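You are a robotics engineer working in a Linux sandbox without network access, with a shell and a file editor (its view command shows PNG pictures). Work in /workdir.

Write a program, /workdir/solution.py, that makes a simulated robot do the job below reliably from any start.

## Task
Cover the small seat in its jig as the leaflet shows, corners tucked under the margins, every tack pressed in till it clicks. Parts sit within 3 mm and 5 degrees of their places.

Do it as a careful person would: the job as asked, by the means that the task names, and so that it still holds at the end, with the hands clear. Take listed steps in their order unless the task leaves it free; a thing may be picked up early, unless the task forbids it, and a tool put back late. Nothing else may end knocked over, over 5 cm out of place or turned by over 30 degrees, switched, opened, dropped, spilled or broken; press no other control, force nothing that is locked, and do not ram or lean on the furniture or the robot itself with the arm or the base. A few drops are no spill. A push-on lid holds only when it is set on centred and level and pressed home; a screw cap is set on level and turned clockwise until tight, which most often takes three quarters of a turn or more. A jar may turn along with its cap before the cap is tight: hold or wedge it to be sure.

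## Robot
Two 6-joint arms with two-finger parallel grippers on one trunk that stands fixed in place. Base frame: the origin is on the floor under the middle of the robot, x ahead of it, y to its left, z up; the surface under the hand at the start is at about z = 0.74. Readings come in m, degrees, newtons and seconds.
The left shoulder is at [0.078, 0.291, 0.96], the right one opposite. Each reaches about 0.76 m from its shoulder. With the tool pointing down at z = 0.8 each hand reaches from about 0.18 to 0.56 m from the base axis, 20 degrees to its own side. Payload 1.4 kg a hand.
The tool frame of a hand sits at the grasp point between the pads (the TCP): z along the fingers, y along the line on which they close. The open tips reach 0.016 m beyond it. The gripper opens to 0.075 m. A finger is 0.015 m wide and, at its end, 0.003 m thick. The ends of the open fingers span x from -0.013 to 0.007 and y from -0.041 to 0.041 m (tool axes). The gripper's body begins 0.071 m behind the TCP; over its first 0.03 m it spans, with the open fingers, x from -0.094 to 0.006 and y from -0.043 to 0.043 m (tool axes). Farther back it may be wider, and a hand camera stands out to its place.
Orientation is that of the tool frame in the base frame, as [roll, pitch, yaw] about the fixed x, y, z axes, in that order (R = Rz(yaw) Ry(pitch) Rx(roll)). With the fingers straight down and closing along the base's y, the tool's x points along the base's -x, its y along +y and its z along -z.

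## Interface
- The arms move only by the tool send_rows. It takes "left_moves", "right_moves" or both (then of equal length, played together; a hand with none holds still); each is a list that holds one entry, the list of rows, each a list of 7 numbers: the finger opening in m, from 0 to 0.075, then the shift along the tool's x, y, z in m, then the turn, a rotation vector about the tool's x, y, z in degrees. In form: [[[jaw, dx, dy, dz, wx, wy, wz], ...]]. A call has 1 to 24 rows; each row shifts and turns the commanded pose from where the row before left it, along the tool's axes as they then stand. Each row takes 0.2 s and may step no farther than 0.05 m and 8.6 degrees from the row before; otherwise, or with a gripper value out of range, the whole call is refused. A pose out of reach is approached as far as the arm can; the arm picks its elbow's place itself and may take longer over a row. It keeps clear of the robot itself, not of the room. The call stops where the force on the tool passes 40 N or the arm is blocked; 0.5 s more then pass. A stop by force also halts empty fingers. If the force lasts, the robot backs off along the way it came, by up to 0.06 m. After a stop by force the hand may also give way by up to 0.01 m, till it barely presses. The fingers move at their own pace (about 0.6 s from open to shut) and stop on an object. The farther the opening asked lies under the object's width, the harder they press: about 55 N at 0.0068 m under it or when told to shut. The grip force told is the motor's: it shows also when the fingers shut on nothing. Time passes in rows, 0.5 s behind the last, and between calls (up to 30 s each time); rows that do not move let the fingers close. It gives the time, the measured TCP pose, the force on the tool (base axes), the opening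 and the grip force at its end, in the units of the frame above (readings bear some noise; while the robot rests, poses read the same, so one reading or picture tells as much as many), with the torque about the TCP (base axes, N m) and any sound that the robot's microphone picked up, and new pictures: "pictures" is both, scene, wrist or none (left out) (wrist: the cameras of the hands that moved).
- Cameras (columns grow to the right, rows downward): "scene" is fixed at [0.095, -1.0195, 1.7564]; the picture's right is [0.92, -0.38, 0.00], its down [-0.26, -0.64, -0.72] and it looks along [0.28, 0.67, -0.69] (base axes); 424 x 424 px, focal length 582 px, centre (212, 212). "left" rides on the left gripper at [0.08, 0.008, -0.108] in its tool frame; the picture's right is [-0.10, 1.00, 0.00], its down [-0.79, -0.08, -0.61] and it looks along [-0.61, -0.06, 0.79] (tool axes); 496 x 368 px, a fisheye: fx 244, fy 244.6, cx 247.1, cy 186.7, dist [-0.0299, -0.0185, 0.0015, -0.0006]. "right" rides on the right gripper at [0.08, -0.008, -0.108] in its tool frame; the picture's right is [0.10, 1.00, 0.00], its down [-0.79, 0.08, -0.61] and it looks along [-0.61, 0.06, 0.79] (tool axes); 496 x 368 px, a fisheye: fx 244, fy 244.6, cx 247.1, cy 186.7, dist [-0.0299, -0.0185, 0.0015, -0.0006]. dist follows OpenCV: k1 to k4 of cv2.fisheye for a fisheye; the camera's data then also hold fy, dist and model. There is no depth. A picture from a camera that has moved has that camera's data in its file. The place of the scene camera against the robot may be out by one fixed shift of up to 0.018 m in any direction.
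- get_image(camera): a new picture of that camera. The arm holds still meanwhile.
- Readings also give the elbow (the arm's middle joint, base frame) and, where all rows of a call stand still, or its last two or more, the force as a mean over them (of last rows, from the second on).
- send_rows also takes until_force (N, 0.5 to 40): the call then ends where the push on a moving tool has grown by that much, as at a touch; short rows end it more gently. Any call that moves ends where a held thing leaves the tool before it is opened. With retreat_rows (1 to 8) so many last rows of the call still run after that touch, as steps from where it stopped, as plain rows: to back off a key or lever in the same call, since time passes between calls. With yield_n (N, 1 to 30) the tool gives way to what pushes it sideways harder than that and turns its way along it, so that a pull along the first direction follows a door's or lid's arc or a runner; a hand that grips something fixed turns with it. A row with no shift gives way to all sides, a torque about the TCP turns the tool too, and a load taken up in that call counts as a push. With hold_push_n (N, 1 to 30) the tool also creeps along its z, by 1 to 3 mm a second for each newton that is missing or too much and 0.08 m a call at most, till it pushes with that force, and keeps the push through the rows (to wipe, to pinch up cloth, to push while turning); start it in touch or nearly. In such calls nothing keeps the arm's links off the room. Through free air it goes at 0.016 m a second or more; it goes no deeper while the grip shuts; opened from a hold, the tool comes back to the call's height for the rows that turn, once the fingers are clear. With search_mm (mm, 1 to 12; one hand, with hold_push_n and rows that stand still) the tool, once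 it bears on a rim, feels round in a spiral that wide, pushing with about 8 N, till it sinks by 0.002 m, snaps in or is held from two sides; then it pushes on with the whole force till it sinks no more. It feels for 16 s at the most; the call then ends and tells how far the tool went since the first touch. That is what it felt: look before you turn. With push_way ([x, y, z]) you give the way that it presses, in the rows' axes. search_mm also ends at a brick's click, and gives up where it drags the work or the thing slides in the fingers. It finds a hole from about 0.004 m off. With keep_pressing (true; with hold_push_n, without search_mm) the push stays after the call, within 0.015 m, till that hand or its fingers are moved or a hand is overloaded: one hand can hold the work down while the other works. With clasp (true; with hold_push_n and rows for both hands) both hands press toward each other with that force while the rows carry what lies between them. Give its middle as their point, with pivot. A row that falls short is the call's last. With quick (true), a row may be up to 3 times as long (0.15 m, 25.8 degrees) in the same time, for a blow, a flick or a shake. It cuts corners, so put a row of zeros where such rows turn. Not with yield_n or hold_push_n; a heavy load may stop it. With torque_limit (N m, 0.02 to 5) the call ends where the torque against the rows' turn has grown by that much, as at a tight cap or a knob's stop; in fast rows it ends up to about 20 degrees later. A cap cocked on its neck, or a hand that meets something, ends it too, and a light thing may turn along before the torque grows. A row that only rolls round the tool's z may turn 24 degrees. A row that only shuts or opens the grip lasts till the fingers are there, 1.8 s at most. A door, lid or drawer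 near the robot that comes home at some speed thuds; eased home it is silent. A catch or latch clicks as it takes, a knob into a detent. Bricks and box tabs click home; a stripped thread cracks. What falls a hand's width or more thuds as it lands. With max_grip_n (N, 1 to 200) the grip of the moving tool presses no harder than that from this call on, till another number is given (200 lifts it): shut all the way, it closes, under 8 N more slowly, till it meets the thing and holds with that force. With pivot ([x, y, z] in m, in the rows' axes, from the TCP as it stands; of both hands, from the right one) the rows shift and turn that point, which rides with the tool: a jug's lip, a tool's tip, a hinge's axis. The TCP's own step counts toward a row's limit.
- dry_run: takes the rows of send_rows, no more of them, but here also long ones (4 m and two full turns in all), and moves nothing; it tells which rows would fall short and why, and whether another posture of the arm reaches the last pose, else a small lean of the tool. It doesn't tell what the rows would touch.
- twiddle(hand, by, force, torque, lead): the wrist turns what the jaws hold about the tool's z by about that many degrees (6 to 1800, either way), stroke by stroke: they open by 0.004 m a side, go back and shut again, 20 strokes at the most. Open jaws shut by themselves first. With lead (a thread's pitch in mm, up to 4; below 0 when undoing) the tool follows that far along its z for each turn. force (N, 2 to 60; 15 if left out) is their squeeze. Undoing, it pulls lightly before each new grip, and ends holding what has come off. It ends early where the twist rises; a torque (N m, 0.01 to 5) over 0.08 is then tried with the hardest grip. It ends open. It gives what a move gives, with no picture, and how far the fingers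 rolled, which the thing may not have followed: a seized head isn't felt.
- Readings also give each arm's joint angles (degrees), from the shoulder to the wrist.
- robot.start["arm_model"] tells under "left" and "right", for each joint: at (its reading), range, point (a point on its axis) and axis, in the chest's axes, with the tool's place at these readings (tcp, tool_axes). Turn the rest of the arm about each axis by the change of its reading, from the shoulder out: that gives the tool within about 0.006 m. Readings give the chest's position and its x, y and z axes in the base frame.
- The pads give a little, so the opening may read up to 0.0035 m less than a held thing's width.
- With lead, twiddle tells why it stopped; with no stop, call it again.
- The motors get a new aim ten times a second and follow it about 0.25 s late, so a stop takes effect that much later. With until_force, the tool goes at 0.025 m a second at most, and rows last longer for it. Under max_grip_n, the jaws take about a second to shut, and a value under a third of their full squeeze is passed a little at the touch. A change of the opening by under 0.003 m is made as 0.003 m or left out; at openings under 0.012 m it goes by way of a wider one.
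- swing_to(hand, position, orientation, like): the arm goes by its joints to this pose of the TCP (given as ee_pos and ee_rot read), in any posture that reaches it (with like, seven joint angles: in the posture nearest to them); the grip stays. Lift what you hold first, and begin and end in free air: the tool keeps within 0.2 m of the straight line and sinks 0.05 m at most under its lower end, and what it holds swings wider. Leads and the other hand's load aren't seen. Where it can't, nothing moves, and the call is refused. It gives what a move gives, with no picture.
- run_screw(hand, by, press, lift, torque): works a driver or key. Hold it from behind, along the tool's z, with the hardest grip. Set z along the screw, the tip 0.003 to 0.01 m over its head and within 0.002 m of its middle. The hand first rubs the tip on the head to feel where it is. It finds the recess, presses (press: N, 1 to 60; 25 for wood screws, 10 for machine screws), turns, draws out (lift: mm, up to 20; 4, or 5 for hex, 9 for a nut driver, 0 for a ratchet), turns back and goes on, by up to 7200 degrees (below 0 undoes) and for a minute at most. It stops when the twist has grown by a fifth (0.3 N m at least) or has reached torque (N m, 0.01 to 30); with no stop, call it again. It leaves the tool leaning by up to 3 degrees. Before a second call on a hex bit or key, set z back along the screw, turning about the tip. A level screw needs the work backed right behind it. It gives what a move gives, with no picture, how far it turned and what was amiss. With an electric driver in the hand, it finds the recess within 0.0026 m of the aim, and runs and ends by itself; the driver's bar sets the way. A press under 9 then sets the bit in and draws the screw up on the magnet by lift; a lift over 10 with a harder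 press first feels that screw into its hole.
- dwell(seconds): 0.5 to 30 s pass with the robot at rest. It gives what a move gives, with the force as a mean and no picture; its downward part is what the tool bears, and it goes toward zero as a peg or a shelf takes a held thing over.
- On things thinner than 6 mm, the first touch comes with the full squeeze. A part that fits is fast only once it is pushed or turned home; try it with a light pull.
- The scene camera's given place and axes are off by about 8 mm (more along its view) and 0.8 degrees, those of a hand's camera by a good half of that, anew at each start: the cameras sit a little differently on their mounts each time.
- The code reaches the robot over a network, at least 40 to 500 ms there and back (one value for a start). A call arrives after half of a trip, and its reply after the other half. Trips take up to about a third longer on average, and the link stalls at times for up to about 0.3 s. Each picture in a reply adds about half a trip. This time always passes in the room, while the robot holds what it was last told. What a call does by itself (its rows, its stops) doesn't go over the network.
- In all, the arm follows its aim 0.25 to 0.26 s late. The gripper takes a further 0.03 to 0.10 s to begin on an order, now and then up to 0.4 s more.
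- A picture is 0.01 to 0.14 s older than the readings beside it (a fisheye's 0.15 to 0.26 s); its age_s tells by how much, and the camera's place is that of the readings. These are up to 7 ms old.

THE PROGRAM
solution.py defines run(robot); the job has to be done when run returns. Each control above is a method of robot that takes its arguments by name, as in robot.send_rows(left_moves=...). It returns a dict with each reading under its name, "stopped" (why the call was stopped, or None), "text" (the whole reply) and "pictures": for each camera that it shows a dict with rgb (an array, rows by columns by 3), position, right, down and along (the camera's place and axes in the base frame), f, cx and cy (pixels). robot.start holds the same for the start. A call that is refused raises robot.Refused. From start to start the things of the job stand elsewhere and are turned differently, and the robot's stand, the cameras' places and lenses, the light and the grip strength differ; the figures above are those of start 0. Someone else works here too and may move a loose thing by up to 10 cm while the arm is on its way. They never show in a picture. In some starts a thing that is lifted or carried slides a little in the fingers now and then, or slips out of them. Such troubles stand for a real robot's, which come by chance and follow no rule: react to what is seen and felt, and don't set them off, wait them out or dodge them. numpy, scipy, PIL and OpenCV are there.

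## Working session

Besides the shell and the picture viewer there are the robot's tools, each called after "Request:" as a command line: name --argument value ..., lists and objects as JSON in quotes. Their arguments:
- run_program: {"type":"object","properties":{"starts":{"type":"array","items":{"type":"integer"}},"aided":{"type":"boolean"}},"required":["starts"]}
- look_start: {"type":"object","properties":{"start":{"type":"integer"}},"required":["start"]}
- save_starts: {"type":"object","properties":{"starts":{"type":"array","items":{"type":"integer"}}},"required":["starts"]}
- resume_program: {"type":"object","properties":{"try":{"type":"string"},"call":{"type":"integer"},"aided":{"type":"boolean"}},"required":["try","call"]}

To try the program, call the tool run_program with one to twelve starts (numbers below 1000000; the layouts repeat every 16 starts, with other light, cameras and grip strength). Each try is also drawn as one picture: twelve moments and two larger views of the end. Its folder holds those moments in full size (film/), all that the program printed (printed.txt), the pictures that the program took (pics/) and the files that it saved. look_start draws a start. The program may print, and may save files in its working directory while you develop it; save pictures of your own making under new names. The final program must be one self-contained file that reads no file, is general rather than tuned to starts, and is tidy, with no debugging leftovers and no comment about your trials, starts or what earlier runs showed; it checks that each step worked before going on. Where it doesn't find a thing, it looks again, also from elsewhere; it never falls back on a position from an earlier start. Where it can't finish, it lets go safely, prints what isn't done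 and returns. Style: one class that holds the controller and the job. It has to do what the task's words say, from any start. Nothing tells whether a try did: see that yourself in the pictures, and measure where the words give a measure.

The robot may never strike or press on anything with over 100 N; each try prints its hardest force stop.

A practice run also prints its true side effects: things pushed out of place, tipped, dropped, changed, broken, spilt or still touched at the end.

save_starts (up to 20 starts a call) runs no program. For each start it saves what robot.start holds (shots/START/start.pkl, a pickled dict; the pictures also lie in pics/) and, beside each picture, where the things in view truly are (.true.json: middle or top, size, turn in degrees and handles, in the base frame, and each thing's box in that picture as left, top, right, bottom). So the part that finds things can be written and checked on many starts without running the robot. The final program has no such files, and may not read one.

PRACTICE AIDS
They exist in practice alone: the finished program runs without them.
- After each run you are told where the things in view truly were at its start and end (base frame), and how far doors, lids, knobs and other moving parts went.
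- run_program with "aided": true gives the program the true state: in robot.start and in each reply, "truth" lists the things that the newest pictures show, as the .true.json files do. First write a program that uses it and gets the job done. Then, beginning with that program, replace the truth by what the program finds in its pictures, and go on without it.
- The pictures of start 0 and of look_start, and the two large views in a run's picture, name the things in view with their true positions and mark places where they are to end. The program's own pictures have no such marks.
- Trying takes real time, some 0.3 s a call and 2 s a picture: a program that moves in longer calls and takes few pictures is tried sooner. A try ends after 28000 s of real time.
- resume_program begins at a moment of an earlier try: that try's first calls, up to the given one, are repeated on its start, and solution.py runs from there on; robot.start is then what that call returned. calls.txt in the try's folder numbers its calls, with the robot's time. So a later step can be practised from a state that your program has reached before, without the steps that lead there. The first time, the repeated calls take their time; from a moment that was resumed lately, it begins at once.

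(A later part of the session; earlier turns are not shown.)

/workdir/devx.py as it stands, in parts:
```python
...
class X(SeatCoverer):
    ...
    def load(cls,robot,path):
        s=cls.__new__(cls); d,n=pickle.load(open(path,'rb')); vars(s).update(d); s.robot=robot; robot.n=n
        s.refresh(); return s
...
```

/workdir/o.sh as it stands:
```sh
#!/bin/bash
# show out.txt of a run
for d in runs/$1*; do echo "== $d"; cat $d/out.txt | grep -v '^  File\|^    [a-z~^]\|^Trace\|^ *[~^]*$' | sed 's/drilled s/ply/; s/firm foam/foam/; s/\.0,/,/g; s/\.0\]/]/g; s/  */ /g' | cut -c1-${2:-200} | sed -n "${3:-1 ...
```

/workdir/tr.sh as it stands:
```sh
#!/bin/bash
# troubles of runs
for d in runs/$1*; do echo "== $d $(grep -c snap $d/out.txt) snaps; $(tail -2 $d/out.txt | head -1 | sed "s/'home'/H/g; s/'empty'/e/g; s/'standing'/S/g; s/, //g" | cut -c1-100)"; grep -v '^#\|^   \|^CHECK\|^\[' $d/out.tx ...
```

Request:
run_program --starts '[1,2,4,14]' --aided true

```text
start 1: the program ran to its end; ended at 540 s after 188 calls; force stops 0; side effects: none; picture: runs/044_start1/film.png
truly, at the start (base frame, m): firm foam slab middle [0.585, 0.275, 0.775], turned -90.0 degrees; drilled seat ply middle [0.585, -0.335, 0.765], turned -90.0 degrees; press tack middle [0.398, 0.15, 0.76], turned 53.0 degrees; press tack middle [0.336, 0.083, 0.748], turned -107.0 degrees; press tack middle [0.372, 0.002, 0.76], turned 58.0 degrees; press tack middle [0.365, 0.331, 0.76], turned 5.0 degrees; press tack middle [0.419, 0.411, 0.76], turned -2.0 degrees; press tack middle [0.423, -0.077, 0.76], turned -34.0 degrees; press tack middle [0.341, -0.42, 0.748], turned 100.0 degrees; press tack middle [0.377, -0.367, 0.76], turned 12.0 degrees; press tack middle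 [0.428, -0.175, 0.76], turned -54.0 degrees; press tack middle [0.452, -0.334, 0.76], turned -99.0 degrees; front left linen corner middle [0.468, 0.087, 0.811], turned to -35.1 degrees (shut -60.0, open 93.0); front linen margin middle [0.454, -0.03, 0.812], turned to -35.1 degrees (shut -60.0, open 93.0); left linen margin middle [0.56, 0.101, 0.812], turned to -35.1 degrees (shut -60.0, open 93.0); front right linen corner middle [0.468, -0.147, 0.811], turned to -35.1 degrees (shut -60.0, open 93.0)
truly, at the end (base frame, m): firm foam slab middle [0.561, -0.029, 0.771], turned -90.0 degrees; drilled seat ply middle [0.559, -0.029, 0.79], turned -90.0 degrees; press tack middle [0.398, 0.15, 0.76], turned 53.0 degrees; press tack middle [0.372, 0.002, 0.76], turned 58.0 degrees; press tack middle [0.365, 0.331, 0.76], turned 5.0 degrees; press tack middle [0.419, 0.411, 0.76], turned -2.0 degrees; press tack middle [0.423, -0.077, 0.76], turned -34.0 degrees; press tack middle [0.341, -0.42, 0.748], turned 100.0 degrees; press tack middle [0.377, -0.367, 0.76], turned 12.0 degrees; press tack middle [0.428, -0.175, 0.76], turned -54.0 degrees; press tack middle [0.467, -0.275, 0.76], turned 23.0 degrees
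truly, parts that move: front left linen corner turns from -60 (shut) to 93 (open) degrees: -35.1 at the start, -60 to 90.7 on the way, 90.7 at the end; front linen margin turns from -60 (shut) to 93 (open) degrees: -35.1 at the start, -60 to 91.2 on the way, 91.2 at the end; left linen margin turns from -60 (shut) to 93 (open) degrees: -35.1 at the start, -60 to 91.2 on the way, 87.3 at the end; front right linen corner turns from -60 (shut) to 93 (open) degrees: -35.1 at the start, -60 to 90.7 on the way, 90.7 at the end; right linen margin turns from -60 (shut) to 93 (open) degrees: -35.1 at the start, -60 to 91.2 on the way, 91.2 at the end; yellow air stapler magazine slide slides from 0 (shut) to 110 (open) mm: 0 at the start, 0 to 0 on the way, 0 at the end; back right linen corner turns from -60 (shut) to 93 (open) degrees: -35.1 at the start, -60 to 90.7 on the way, 90.7 at the end; back left linen corner turns from -60 (shut) to 93 (open) degrees: -35.1 at the start, -60 to 91.4 on the way, 90.7 at the end

start 2: the program ran to its end; ended at 572 s after 222 calls; force stops 0; side effects: none; picture: runs/044_start2/film.png
truly, at the start (base frame, m): firm foam slab middle [0.535, 0.275, 0.775], turned -90.0 degrees; drilled seat ply middle [0.535, -0.335, 0.765], turned -90.0 degrees; press tack middle [0.29, 0.115, 0.75], turned -173.0 degrees; press tack middle [0.354, 0.441, 0.748], turned 165.0 degrees; press tack middle [0.312, 0.213, 0.76], turned -88.0 degrees; press tack middle [0.284, 0.028, 0.748], turned -50.0 degrees; press tack middle [0.366, 0.23, 0.766], turned -10.0 degrees; press tack middle [0.351, -0.142, 0.76], turned -3.0 degrees; press tack middle [0.343, -0.504, 0.748], turned 4.0 degrees; press tack middle [0.331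, -0.398, 0.76], turned 135.0 degrees; press tack middle [0.332, -0.245, 0.76], turned -3.0 degrees; press tack middle [0.357, -0.206, 0.76], turned -167.0 degrees; front left linen corner middle [0.418, 0.087, 0.811], turned to -35.1 degrees (shut -60.0, open 93.0); front linen margin middle [0.404, -0.03, 0.812], turned to -35.1 degrees (shut -60.0, open 93.0); front right linen corner middle [0.418, -0.147, 0.811], turned to -35.1 degrees (shut -60.0, open 93.0); left linen margin middle [0.51, 0.101, 0.812], turned to -35.1 degrees (shut -60.0, open 93.0)
truly, at the end (base frame, m): firm foam slab middle [0.51, -0.028, 0.771], turned -90.0 degrees; drilled seat ply middle [0.51, -0.028, 0.79], turned -90.0 degrees; press tack middle [0.289, 0.116, 0.75], turned 161.0 degrees; press tack middle [0.316, 0.213, 0.76], turned -1.0 degrees; press tack middle [0.284, 0.028, 0.748], turned -50.0 degrees; press tack middle [0.366, 0.229, 0.766], turned -10.0 degrees; press tack middle [0.351, -0.145, 0.76], turned -90.0 degrees; press tack middle [0.343, -0.504, 0.748], turned 4.0 degrees; press tack middle [0.333, -0.395, 0.76], turned 48.0 degrees; press tack middle [0.332, -0.248, 0.76], turned -89.0 degrees; press tack middle [0.358, -0.21, 0.76], turned -81.0 degrees
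truly, parts that move: front left linen corner turns from -60 (shut) to 93 (open) degrees: -35.1 at the start, -60 to 90.7 on the way, 90.7 at the end; front linen margin turns from -60 (shut) to 93 (open) degrees: -35.1 at the start, -60 to 91.2 on the way, 91.2 at the end; front right linen corner turns from -60 (shut) to 93 (open) degrees: -35.1 at the start, -60 to 92.7 on the way, 90.7 at the end; left linen margin turns from -60 (shut) to 93 (open) degrees: -35.1 at the start, -60 to 91.3 on the way, 88 at the end; back left linen corner turns from -60 (shut) to 93 (open) degrees: -35.1 at the start, -60 to 92.9 on the way, 90.7 at the end; yellow air stapler magazine slide slides from 0 (shut) to 110 (open) mm: 0 at the start, 0 to 0 on the way, 0 at the end; right linen margin turns from -60 (shut) to 93 (open) degrees: -35.1 at the start, -60 to 91.2 on the way, 91.2 at the end; back right linen corner turns from -60 (shut) to 93 (open) degrees: -35.1 at the start, -60 to 90.7 on the way, 90.7 at the end

start 4: the program ran to its end; ended at 489 s after 213 calls; force stops 0; side effects: none; picture: runs/044_start4/film.png
truly, at the start (base frame, m): firm foam slab middle [0.535, 0.125, 0.775], turned -90.0 degrees; drilled seat ply middle [0.535, -0.485, 0.765], turned -90.0 degrees; press tack middle [0.32, -0.176, 0.76], turned -106.0 degrees; press tack middle [0.399, 0.132, 0.76], turned -9.0 degrees; press tack middle [0.289, 0.084, 0.75], turned -172.0 degrees; press tack middle [0.408, 0.06, 0.76], turned 91.0 degrees; press tack middle [0.325, 0.142, 0.76], turned 0.0 degrees; press tack middle [0.306, -0.581, 0.76], turned -5.0 degrees; press tack middle [0.398, -0.58, 0.76], turned 86.0 degrees; press tack middle [0.288, -0.302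, 0.748], turned -103.0 degrees; press tack middle [0.285, -0.495, 0.751], turned 137.0 degrees; press tack middle [0.369, -0.322, 0.76], turned -56.0 degrees; front left linen corner middle [0.418, -0.063, 0.811], turned to -35.1 degrees (shut -60.0, open 93.0); left linen margin middle [0.51, -0.049, 0.812], turned to -35.1 degrees (shut -60.0, open 93.0); front right linen corner middle [0.418, -0.297, 0.811], turned to -35.1 degrees (shut -60.0, open 93.0); front linen margin middle [0.403, -0.18, 0.812], turned to -35.1 degrees (shut -60.0, open 93.0)
truly, at the end (base frame, m): firm foam slab middle [0.512, -0.172, 0.795], turned -91.0 degrees; drilled seat ply middle [0.535, -0.485, 0.765], turned -90.0 degrees; press tack middle [0.324, -0.177, 0.76], turned -19.0 degrees; press tack middle [0.4, 0.135, 0.76], turned 78.0 degrees; press tack middle [0.289, 0.086, 0.748], turned 118.0 degrees; press tack middle [0.412, 0.06, 0.76], turned 4.0 degrees; press tack middle [0.325, 0.146, 0.76], turned 87.0 degrees; press tack middle [0.306, -0.577, 0.76], turned 82.0 degrees; press tack middle [0.401, -0.58, 0.76], turned 0.0 degrees; press tack middle [0.288, -0.302, 0.748], turned -103.0 degrees; press tack middle [0.285, -0.495, 0.751], turned 137.0 degrees; press tack middle [0.372, -0.32, 0.76], turned 31.0 degrees; front right linen corner middle [0.419, -0.296, 0.811], turned to -37.3 degrees (shut -60.0, open 93.0); right linen margin middle [0.511, -0.31, 0.812], turned to -36.2 degrees (shut -60.0, open 93.0); front linen margin middle [0.401, -0.179, 0.808], turned to -55.8 degrees (shut -60.0, open 93.0)
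truly, parts that move: front left linen corner turns from -60 (shut) to 93 (open) degrees: -35.1 at the start, -35.2 to -35.1 on the way, -35.2 at the end; left linen margin turns from -60 (shut) to 93 (open) degrees: -35.1 at the start, -35.2 to 93 on the way, 93 at the end; front right linen corner turns from -60 (shut) to 93 (open) degrees: -35.1 at the start, -37.3 to -35.1 on the way, -37.3 at the end; front linen margin turns from -60 (shut) to 93 (open) degrees: -35.1 at the start, -55.8 to -35.1 on the way, -55.8 at the end; yellow air stapler magazine slide slides from 0 (shut) to 110 (open) mm: 0 at the start, 0 to 0 on the way, 0 at the end; right linen margin turns from -60 (shut) to 93 (open) degrees: -35.1 at the start, -36.2 to -35.1 on the way, -36.2 at the end; yellow air stapler trigger turns from 0 (shut) to 14 (open) degrees: -0 at the start, -0 to -0 on the way, -0 at the end; back right linen corner turns from -60 (shut) to 93 (open) degrees: -35.1 at the start, -35.1 to -35.1 on the way, -35.1 at the end

start 14: the program ran to its end; ended at 541 s after 200 calls; force stops 0; side effects: none; picture: runs/044_start14/film.png
truly, at the start (base frame, m): firm foam slab middle [0.485, 0.325, 0.775], turned -90.0 degrees; drilled seat ply middle [0.485, -0.285, 0.765], turned -90.0 degrees; press tack middle [0.235, 0.408, 0.748], turned -126.0 degrees; press tack middle [0.301, 0.188, 0.76], turned 25.0 degrees; press tack middle [0.258, 0.161, 0.76], turned -115.0 degrees; press tack middle [0.272, 0.244, 0.76], turned 56.0 degrees; press tack middle [0.294, 0.362, 0.76], turned 170.0 degrees; press tack middle [0.232, -0.104, 0.748], turned 86.0 degrees; press tack middle [0.233, -0.006, 0.748], turned -110.0 degrees; press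 tack middle [0.282, -0.12, 0.76], turned -53.0 degrees; press tack middle [0.27, -0.271, 0.76], turned 78.0 degrees; press tack middle [0.349, -0.168, 0.76], turned 81.0 degrees; front linen margin middle [0.354, 0.02, 0.812], turned to -35.1 degrees (shut -60.0, open 93.0); front right linen corner middle [0.368, -0.097, 0.811], turned to -35.1 degrees (shut -60.0, open 93.0); front left linen corner middle [0.368, 0.137, 0.811], turned to -35.1 degrees (shut -60.0, open 93.0); left linen margin middle [0.46, 0.151, 0.812], turned to -35.1 degrees (shut -60.0, open 93.0)
truly, at the end (base frame, m): firm foam slab middle [0.458, 0.022, 0.771], turned -90.0 degrees; drilled seat ply middle [0.458, 0.022, 0.79], turned -90.0 degrees; press tack middle [0.235, 0.408, 0.748], turned -126.0 degrees; press tack middle [0.301, 0.188, 0.76], turned 25.0 degrees; press tack middle [0.258, 0.161, 0.76], turned -115.0 degrees; press tack middle [0.272, 0.244, 0.76], turned 56.0 degrees; press tack middle [0.294, 0.362, 0.76], turned 170.0 degrees; press tack middle [0.232, -0.104, 0.748], turned 86.0 degrees; press tack middle [0.233, -0.006, 0.748], turned -110.0 degrees; press tack middle [0.282, -0.12, 0.76], turned -53.0 degrees; press tack middle [0.27, -0.271, 0.76], turned 78.0 degrees; press tack middle [0.349, -0.168, 0.76], turned 81.0 degrees
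truly, parts that move: front linen margin turns from -60 (shut) to 93 (open) degrees: -35.1 at the start, -60 to 91.2 on the way, 91.2 at the end; front right linen corner turns from -60 (shut) to 93 (open) degrees: -35.1 at the start, -60 to 90.7 on the way, 90.7 at the end; front left linen corner turns from -60 (shut) to 93 (open) degrees: -35.1 at the start, -60 to 90.7 on the way, 90.7 at the end; left linen margin turns from -60 (shut) to 93 (open) degrees: -35.1 at the start, -60 to 91.3 on the way, 91.2 at the end; back left linen corner turns from -60 (shut) to 93 (open) degrees: -35.1 at the start, -60 to 91.6 on the way, 90.7 at the end; right linen margin turns from -60 (shut) to 93 (open) degrees: -35.1 at the start, -60 to 91.2 on the way, 91.2 at the end; back right linen corner turns from -60 (shut) to 93 (open) degrees: -35.1 at the start, -60 to 92.4 on the way, 90.7 at the end; back linen margin turns from -60 (shut) to 93 (open) degrees: -35.1 at the start, -60 to 91.3 on the way, 91.2 at the end
```

```bash
cd /workdir; ./tr.sh 044; for d in runs/044*; do echo $d; grep 'flaps\| fold ' $d/out.txt | sed 's/ t [0-9]* p.*//; s/\[.*//; s/ corner/C/g; s/ margin/M/g; s/ [lr] fold//' | tr '\n' ' '; echo; done; ./o.sh 044_start2 160 1,14
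```

```text
== runs/044_start1 0 snaps; [eeeeeeeeee] cpu 7 t 539.5
      1 The seat is covered, and all ten tacks have clicked.
   !88 thud None []
   !96 thud None []
   !101 thud None []
   !106 thud None []
   !144 thud None []
   !149 thud None []
   !154 thud None []
   !159 thud None []
== runs/044_start14 0 snaps; [eeeeeeeeee] cpu 6 t 540.8
      1 The seat is covered, and all ten tacks have clicked.
   !89 thud None []
   !94 thud None []
   !101 thud None []
   !108 thud None []
   !148 thud None []
   !152 thud None []
   !157 thud None []
   !163 thud None []
== runs/044_start2 0 snaps; [eeeeeeeeee] cpu 7 t 571.6
      1 the ply has left the fingers; looking again
      1 the fingers don't get hold of the foam; looking again
      1 The seat is covered, and all ten tacks have clicked.
   !64 thud None []
   !88 None stopped in row 7 (right hand): the held thing left the tool; the commanded pose is now the measure
   !117 thud None []
   !122 thud None []
   !127 thud None []
   !135 thud None []
   !175 thud None []
   !181 thud None []
   !186 thud None []
== runs/044_start4 0 snaps; [eeeeeeeeee] cpu 7 t 489.2
      1 the foam has left the fingers; looking again
      1 Not done: the foam doesn't sit in the middle of the seat.
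   !75 None stopped in row 5 (right hand): the held thing left the tool; the commanded pose is now the measure
   !100 thud None []
runs/044_start1
   flaps {'frontM': -35.9, 'rightM': -35.3, 'backM': -41.0, 'front rightC': -60.0, 'leftM': -35.5, 'front leftC': -60.0} #110 back leftC left  #117 back rightC right  #122 front leftC right  #128 front rightC right     flaps {'leftM': -35.7, 'back leftC': 90.6, 'front leftC': 90.6, 'backM': -41.2, 'frontM': -36.1}    flaps {'frontM': -60.0, 'front rightC': 90.7, 'front leftC': 90.7, 'rightM': -60.0} #162 backM right  #169 leftM left  #175 rightM right  #180 frontM right     flaps {'frontM': 91.2, 'rightM': 91.2, 'backM': 91.2, 'front rightC': 90.7} 
runs/044_start14
   flaps {'backM': -35.3, 'frontM': -35.4, 'rightM': -35.5, 'leftM': -35.3} #111 back leftC left  #117 back rightC right  #122 front leftC right  #131 front rightC left     flaps {'front leftC': 90.7, 'leftM': -35.5, 'frontM': -35.5}    flaps {'frontM': -60.0, 'front rightC': 90.7} #166 backM right  #173 leftM left  #179 rightM right  #184 frontM right     flaps {'rightM': 91.2, 'back rightC': 90.7, 'front rightC': 90.7, 'backM': 91.2} 
runs/044_start2
   flaps {'frontM': -60.0, 'leftM': -35.6} #138 back leftC left  #145 back rightC right  #150 front leftC right  #158 front rightC left     flaps {'rightM': -35.4, 'back rightC': 90.7, 'backM': -35.6, 'front rightC': 90.7}    flaps {'frontM': -60.0, 'front rightC': 90.7} #194 backM right  #201 leftM left  #208 rightM right  #213 frontM right     flaps {'frontM': 91.2, 'rightM': 91.2, 'backM': 91.2} 
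runs/044_start4

== runs/044_start2
#45 l found [ 0.025 0.3054 0.0379 0.0001 -0. -0.0004] t 88 p [-31 41 142] w 0.075
 truth [('foam', [25, 305, 23], -90, 0), ('ply', [25, -305, 13], -90, 0)] {}
#45 l plan left [25. 0.] 0.016 [0. 0. 0.004] t 88 p [-31 41 142] w 0.075
 !64 thud None []
#70 r found [ 0.0015 -0.0002 0.0546 0.0003 0.2443 0.0011] t 145 p [-39 -10 134] w 0.075
 truth [('foam', [-2, 0, 41], -90, 14), ('ply', [25, -305, 13], -90, 0)] {'front margin': -60.0}
#70 r plan right [28. 0.] 0.016 [0. 0. 0.004] t 145 p [-39 -10 134] w 0.075
the fingers don't get hold of the foam; looking again
#81 r found [-0.0005 0.0007 0.0334 0.0004 0. -0.0004] t 169 p [-27 -10 151] w 0.075
 truth [('foam', [-1, 1, 19], -90, 0), ('ply', [25, -305, 13], -90, 0)] {'front margin': -60.0}
#81 r found [ 0.0251 -0.3052 0.0169 -0.0017 0.0014 -0.0009] t 169 p [-27 -10 151] w 0.075
 truth [('foam', [-1, 1, 19], -90, 0), ('ply', [25, -305, 13], -90, 0)] {'front margin': -60.0}
#81 r plan right [25. 0.] 0.0 [0. 0. 0.034] t 169 p [-27 -10 151] w 0.075
 !88 None stopped in row 7 (right hand): the held thing left the tool; the commanded pose is now the measured []
```

```bash
cd /workdir && ./o.sh 044_start4 200 1,26; python lg.py 044_start4 68 77; grep -h -B3 'left the tool' runs/043_start{2,5,7}/out.txt runs/044_start2/out.txt | grep '!'; for a in "043_start2 51 53" "043_start5 74 76" "043_start7 49 51" "044_start2 86 88"; do python lg.py $a; done
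```

```text
== runs/044_start4
#44 l found [0.0248 0.3054 0.0379 0.0001 0. 0.0025] t 100 p [-29 40 142] w 0.0751
 truth [('foam', [25, 305, 23], -90, 0), ('ply', [25, -305, 13], -90, 0)] {}
#44 l plan left [25. 0.] 0.002 [0.007 0.272 0.008] t 100 p [-29 40 142] w 0.0751
#64 l found [ 0.0067 0.2705 0.037 0.0001 -0. -0.0014] t 145 p [ -4 265 120] w 0.0748
 truth [('foam', [7, 270, 23], -90, 0), ('ply', [25, -305, 13], -90, 0)] {}
#65 r plan right [33. 0.] 0.016 [0. 0. 0.004] t 151 p [-209 -353 248] w 0.0751
 !75 None stopped in row 5 (right hand): the held thing left the tool; the commanded pose is now the measured []
the foam has left the fingers; looking again
#81 l found [ 0.0109 0.2655 0.0373 -0.0001 -0. 0.0634] t 196 p [-22 260 120] w 0.0748
 truth [('foam', [10, 264, 23], -87, 0), ('ply', [25, -305, 13], -90, 0)] {}
#82 r plan right [33. 0.] 0.016 [0. 0. 0.004] t 201 p [-252 -354 246] w 0.0534
 !100 thud None []
#105 r found [ 0.0015 -0.0025 0.0574 0.2794 -0.0074 0.0522] t 257 p [ -3 4 122] w 0.0751
 truth [('foam', [3, 1, 43], -90, 12), ('ply', [25, -305, 13], -90, 0)] {'front margin': -36.1, 'left margin': 93.0}
#105 r plan right [25. 0.] 0.016 [0. 0. 0.004] t 257 p [ -3 4 122] w 0.0751
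#125 r found [ 0.001 -0.0002 0.0577 0.279 -0.004 0.0289] t 301 p [ -6 6 124] w 0.0751
 truth [('foam', [1, 3, 43], -91, 12), ('ply', [25, -305, 13], -90, 0)] {'front margin': -49.1, 'left margin': 93.0}
#125 r plan right [25. 0.] 0.016 [0. 0. 0.004] t 301 p [ -6 6 124] w 0.0751
#146 r found [ 0.0017 0. 0.0578 0.2797 -0.0048 0.0333] t 344 p [ -6 6 123] w 0.0745
 truth [('foam', [2, 3, 43], -91, 12), ('ply', [25, -305, 13], -90, 0)] {'front margin': -50.1, 'left margin': 93.0}
#146 r plan right [25. 0.] 0.016 [0. 0. 0.004] t 344 p [ -6 6 123] w 0.0745
#169 r found [ 0.0014 0.0002 0.0577 0.2798 -0.0046 0.0315] t 392 p [ -7 5 124] w 0.0751
 truth [('foam', [2, 4, 43], -91, 12), ('ply', [25, -305, 13], -90, 0)] {'front margin': -50.8, 'left margin': 93.0}
#169 r plan right [25. 0.] 0.016 [0. 0. 0.004] t 392 p [ -7 5 124] w 0.0751
#190 r found [ 0.0021 -0.0015 0.0576 0.2794 -0.0054 0.0377] t 438 p [ -6 4 124] w 0.0748
 truth [('foam', [2, 2, 43], -91, 12), ('ply', [25, -305, 13], -90, 0)] {'front margin': -55.6, 'left margin': 93.0}
68 picture/look/take_slab 1 p [-19,270,95] lag [-1,1,2] 0.2 q [45,68,32,58,111,43] F [0,0,-1] w 75.1   ('[7,270,23]', 0)
69 settle/take_slab/carry_slab 11 p [-12,272,59] lag [-2,0,0] 1.6 q [44,69,38,48,112,42] F [1,2,0] w 54.1   
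70 steer/close_in/settle 9 p [-9,269,60] lag [-2,-1,1] 2.8 q [44,70,36,50,111,42] F [0,0,0] w 54.1   
71 steer/close_in/settle 9 p [-8,269,60] lag [-2,-1,1] 4.1 q [44,68,39,48,111,41] F [0,0,-1] w 54.1   
72 steer/close_in/settle 9 p [-8,270,60] lag [-2,-1,2] 5.4 q [44,68,39,48,111,41] F [-2,0,1] w 54.1   
73 steer/take_slab/carry_slab 11 p [-2,272,39] lag [-2,0,3] 6.9 q [44,73,34,48,112,41] F [0,1,-1] w 54.1   
74 grip/take_slab/carry_slab 4 p [-1,273,41] lag [0,1,4] 7.6 q [44,72,35,47,112,41] F [-1,1,0] w 30.3   
75 move/carry_slab/seat_slab 7 p [-16,266,98] lag [3,-4,-35] 6.8 q [45,55,59,35,113,37] F [-1,-1,0] w 0.0  stopped in row 5 (right hand): the held thing left the tool; the comma 
76 grip/let_go/seat_slab 1 p [-16,266,99] lag [0,0,1] 0.0 q [45,55,58,35,113,37] F [0,-1,-2] w 53.4   
77 nudge/draw_up/let_go 4 p [-17,266,134] lag [0,0,-4] 0.4 q [45,54,52,43,113,37] F [-3,-4,-1] w 53.4   
   !53 thud stopped in row 5 (left hand): the held thing left the tool; the commanded pose is now the measured o []
   !76 None stopped in row 6 (right hand): the held thing left the tool; the commanded pose is now the measured  []
   !51 None stopped in row 7 (left hand): the held thing left the tool; the commanded pose is now the measured o []
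   !88 None stopped in row 7 (right hand): the held thing left the tool; the commanded pose is now the measured  []
51 move/carry_slab/seat_slab 7 p [18,306,123] lag [-2,0,-6] 1.0 q [2,33,86,35,89,3] F [-2,0,-2] w 31.5   
52 picture/see_held_slab/carry_slab 1 p [18,306,123] lag [-2,0,-6] 0.9 q [2,33,86,35,89,3] F [0,0,-1] w 31.5   ('[22,306,107]', 1)
53 move/carry_slab/seat_slab 13 p [12,203,131] lag [24,202,-4] 0.5 q [16,34,83,36,95,16] F [3,0,0] w 0.0 thud stopped in row 5 (left hand): the held thing left the tool; the comman 
74 steer/take_slab/carry_slab 11 p [20,-305,21] lag [0,0,1] 0.2 q [-3,44,95,16,91,-6] F [1,0,0] w 54.0   
75 grip/take_slab/carry_slab 4 p [20,-306,21] lag [0,0,1] 0.3 q [-3,44,95,16,91,-6] F [0,0,2] w 28.8   
76 move/carry_slab/seat_slab 7 p [18,-306,86] lag [-2,0,-26] 0.6 q [-3,37,90,28,91,-6] F [0,0,0] w 0.0  stopped in row 6 (right hand): the held thing left the tool; the comma 
49 steer/take_slab/carry_slab 11 p [20,305,41] lag [-1,0,0] 0.2 q [11,36,104,18,94,6] F [-2,1,0] w 53.9   
50 grip/take_slab/carry_slab 4 p [20,305,41] lag [0,0,1] 0.1 q [11,36,104,18,94,6] F [0,0,1] w 29.6   
51 move/carry_slab/seat_slab 7 p [18,306,124] lag [-2,0,-7] 0.3 q [11,27,96,34,94,6] F [2,0,0] w 0.0  stopped in row 7 (left hand): the held thing left the tool; the comman 
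86 steer/take_slab/carry_slab 11 p [19,-305,21] lag [-2,1,2] 0.3 q [-5,47,90,22,88,-2] F [0,0,0] w 54.1   
87 grip/take_slab/carry_slab 4 p [20,-305,22] lag [0,1,2] 0.2 q [-4,46,90,22,88,-2] F [0,0,1] w 28.1   
88 move/carry_slab/seat_slab 7 p [18,-305,103] lag [-2,1,-8] 0.3 q [-4,38,83,37,88,-2] F [2,0,-1] w 10.4  stopped in row 7 (right hand): the held thing left the tool; the comma 
```

View /workdir/runs/044_start4/film.png

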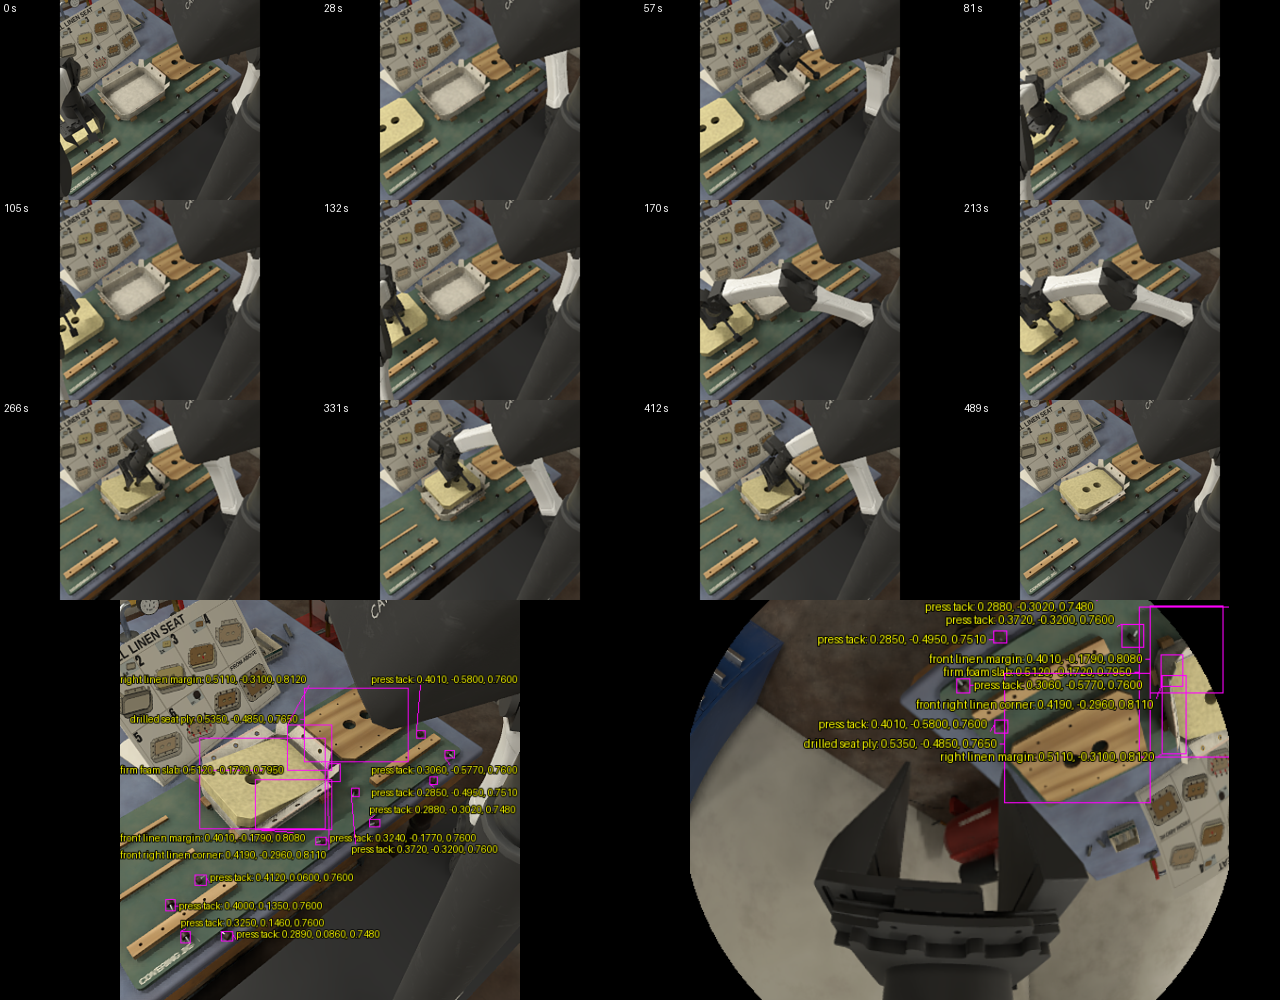

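```bash
cd /workdir && python lg.py 044_start4 83 104; python - <<'E'
import pickle
L=pickle.load(open('/workdir/runs/044_start4/log.pkl','rb'))
for i in range(80,106):
    r=L[i][2]
    if r.get('truth') and r.get('pictures'): print(i,[(t['name'][:12],t.get('now'),t.get('tilt')) for t in r['truth'] if 'left linen m' in t['name'] or 'foam' in t['name']])
print([k for k in L[90][2] if not k.startswith(('left','right'))])
E
```

```text
83 travel/take_slab/carry_slab 24 p [-3,218,137] lag [-1,-45,42] 1.7 q [39,56,45,54,108,36] F [2,0,0] w 75.1   
84 travel/take_slab/carry_slab 7 p [-5,265,97] lag [-1,1,4] 0.5 q [43,69,29,57,109,38] F [-1,-1,1] w 75.1   
85 picture/look/take_slab 1 p [-5,265,97] lag [-1,1,4] 0.5 q [43,69,29,57,109,38] F [-1,-1,1] w 75.1   ('[10,264,23]', 0)
86 settle/take_slab/carry_slab 11 p [3,268,64] lag [-1,2,5] 2.2 q [42,69,37,47,109,36] F [0,1,0] w 54.1   
87 steer/close_in/settle 9 p [7,264,59] lag [-1,2,6] 4.6 q [42,69,38,45,109,36] F [-1,-1,0] w 54.1   
88 steer/take_slab/carry_slab 11 p [8,264,40] lag [1,2,8] 5.9 q [42,72,36,45,109,37] F [4,4,0] w 54.1   
89 grip/take_slab/carry_slab 4 p [8,265,40] lag [1,3,8] 6.0 q [42,72,35,46,109,37] F [-1,0,1] w 30.3   
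90 move/carry_slab/seat_slab 7 p [-19,258,128] lag [-8,-5,-5] 5.1 q [44,53,54,42,109,34] F [0,1,-2] w 27.9   
91 picture/see_held_slab/carry_slab 1 p [-19,258,127] lag [-9,-4,-5] 5.1 q [44,53,54,42,109,34] F [-1,1,-2] w 27.9   ('[-9,258,108]', 12)
92 move/carry_slab/seat_slab 11 p [4,-2,126] lag [8,-3,-8] 5.0 q [14,32,89,32,92,13] F [2,2,-1] w 27.9   
93 picture/see_held_slab/carry_slab 1 p [4,-2,126] lag [8,-2,-9] 4.9 q [14,32,89,32,93,13] F [1,0,0] w 27.9   ('[11,-3,106]', 4)
94 steer/carry_slab/seat_slab 10 p [-3,-3,122] lag [7,-3,-8] 5.4 q [14,34,87,36,94,17] F [1,-1,-1] w 27.9   
95 picture/see_held_slab/carry_slab 1 p [-3,-3,122] lag [7,-3,-8] 5.4 q [14,34,87,36,94,17] F [0,0,0] w 27.9   ('[2,-4,102]', 1)
96 steer/close_in/carry_slab 13 p [0,-1,91] lag [10,-2,-6] 5.2 q [15,37,90,30,95,17] F [3,1,0] w 25.8   
97 steer/close_in/carry_slab 9 p [-2,-1,90] lag [10,-2,-6] 5.3 q [15,36,90,30,95,16] F [0,0,0] w 23.8   
98 steer/close_in/carry_slab 9 p [-4,-1,88] lag [9,-2,-7] 5.2 q [15,36,91,30,95,17] F [1,-1,0] w 22.4   
99 steer/close_in/carry_slab 9 p [-3,-1,90] lag [9,-2,-6] 5.3 q [15,36,91,30,95,16] F [-1,0,-1] w 22.4   
100 steer/carry_slab/seat_slab 19 p [1,2,82] lag [14,0,22] 6.1 q [15,37,92,27,95,17] F [-6,0,11] w 23.5 thud  
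101 grip/let_go/seat_slab 1 p [3,2,66] lag [16,1,5] 6.2 q [15,39,92,24,95,17] F [0,0,2] w 53.4   
102 draw_up/let_go/seat_slab 2 p [5,2,61] lag [2,-1,-5] 3.5 q [14,38,95,20,92,14] F [-2,0,1] w 53.0   
103 nudge/draw_up/let_go 4 p [12,2,100] lag [10,-1,-6] 5.5 q [14,34,93,24,92,14] F [1,0,0] w 53.4   
104 travel/find_slab/seat_slab 8 p [-2,6,122] lag [1,-1,3] 0.6 q [15,44,68,55,89,3] F [-5,-1,0] w 75.1   
81 [('firm foam sl', None, 0), ('left linen m', -35.1, None)]
85 [('firm foam sl', None, 0), ('left linen m', -35.1, None)]
91 [('firm foam sl', None, 12), ('left linen m', -17.1, None)]
93 [('firm foam sl', None, 4), ('left linen m', 17.5, None)]
95 [('firm foam sl', None, 1)]
105 [('firm foam sl', None, 12), ('left linen m', 93.0, None)]
['stopped', 'text', 'time_s', 'chest position', 'chest axes', 'truth', 'pictures']
```

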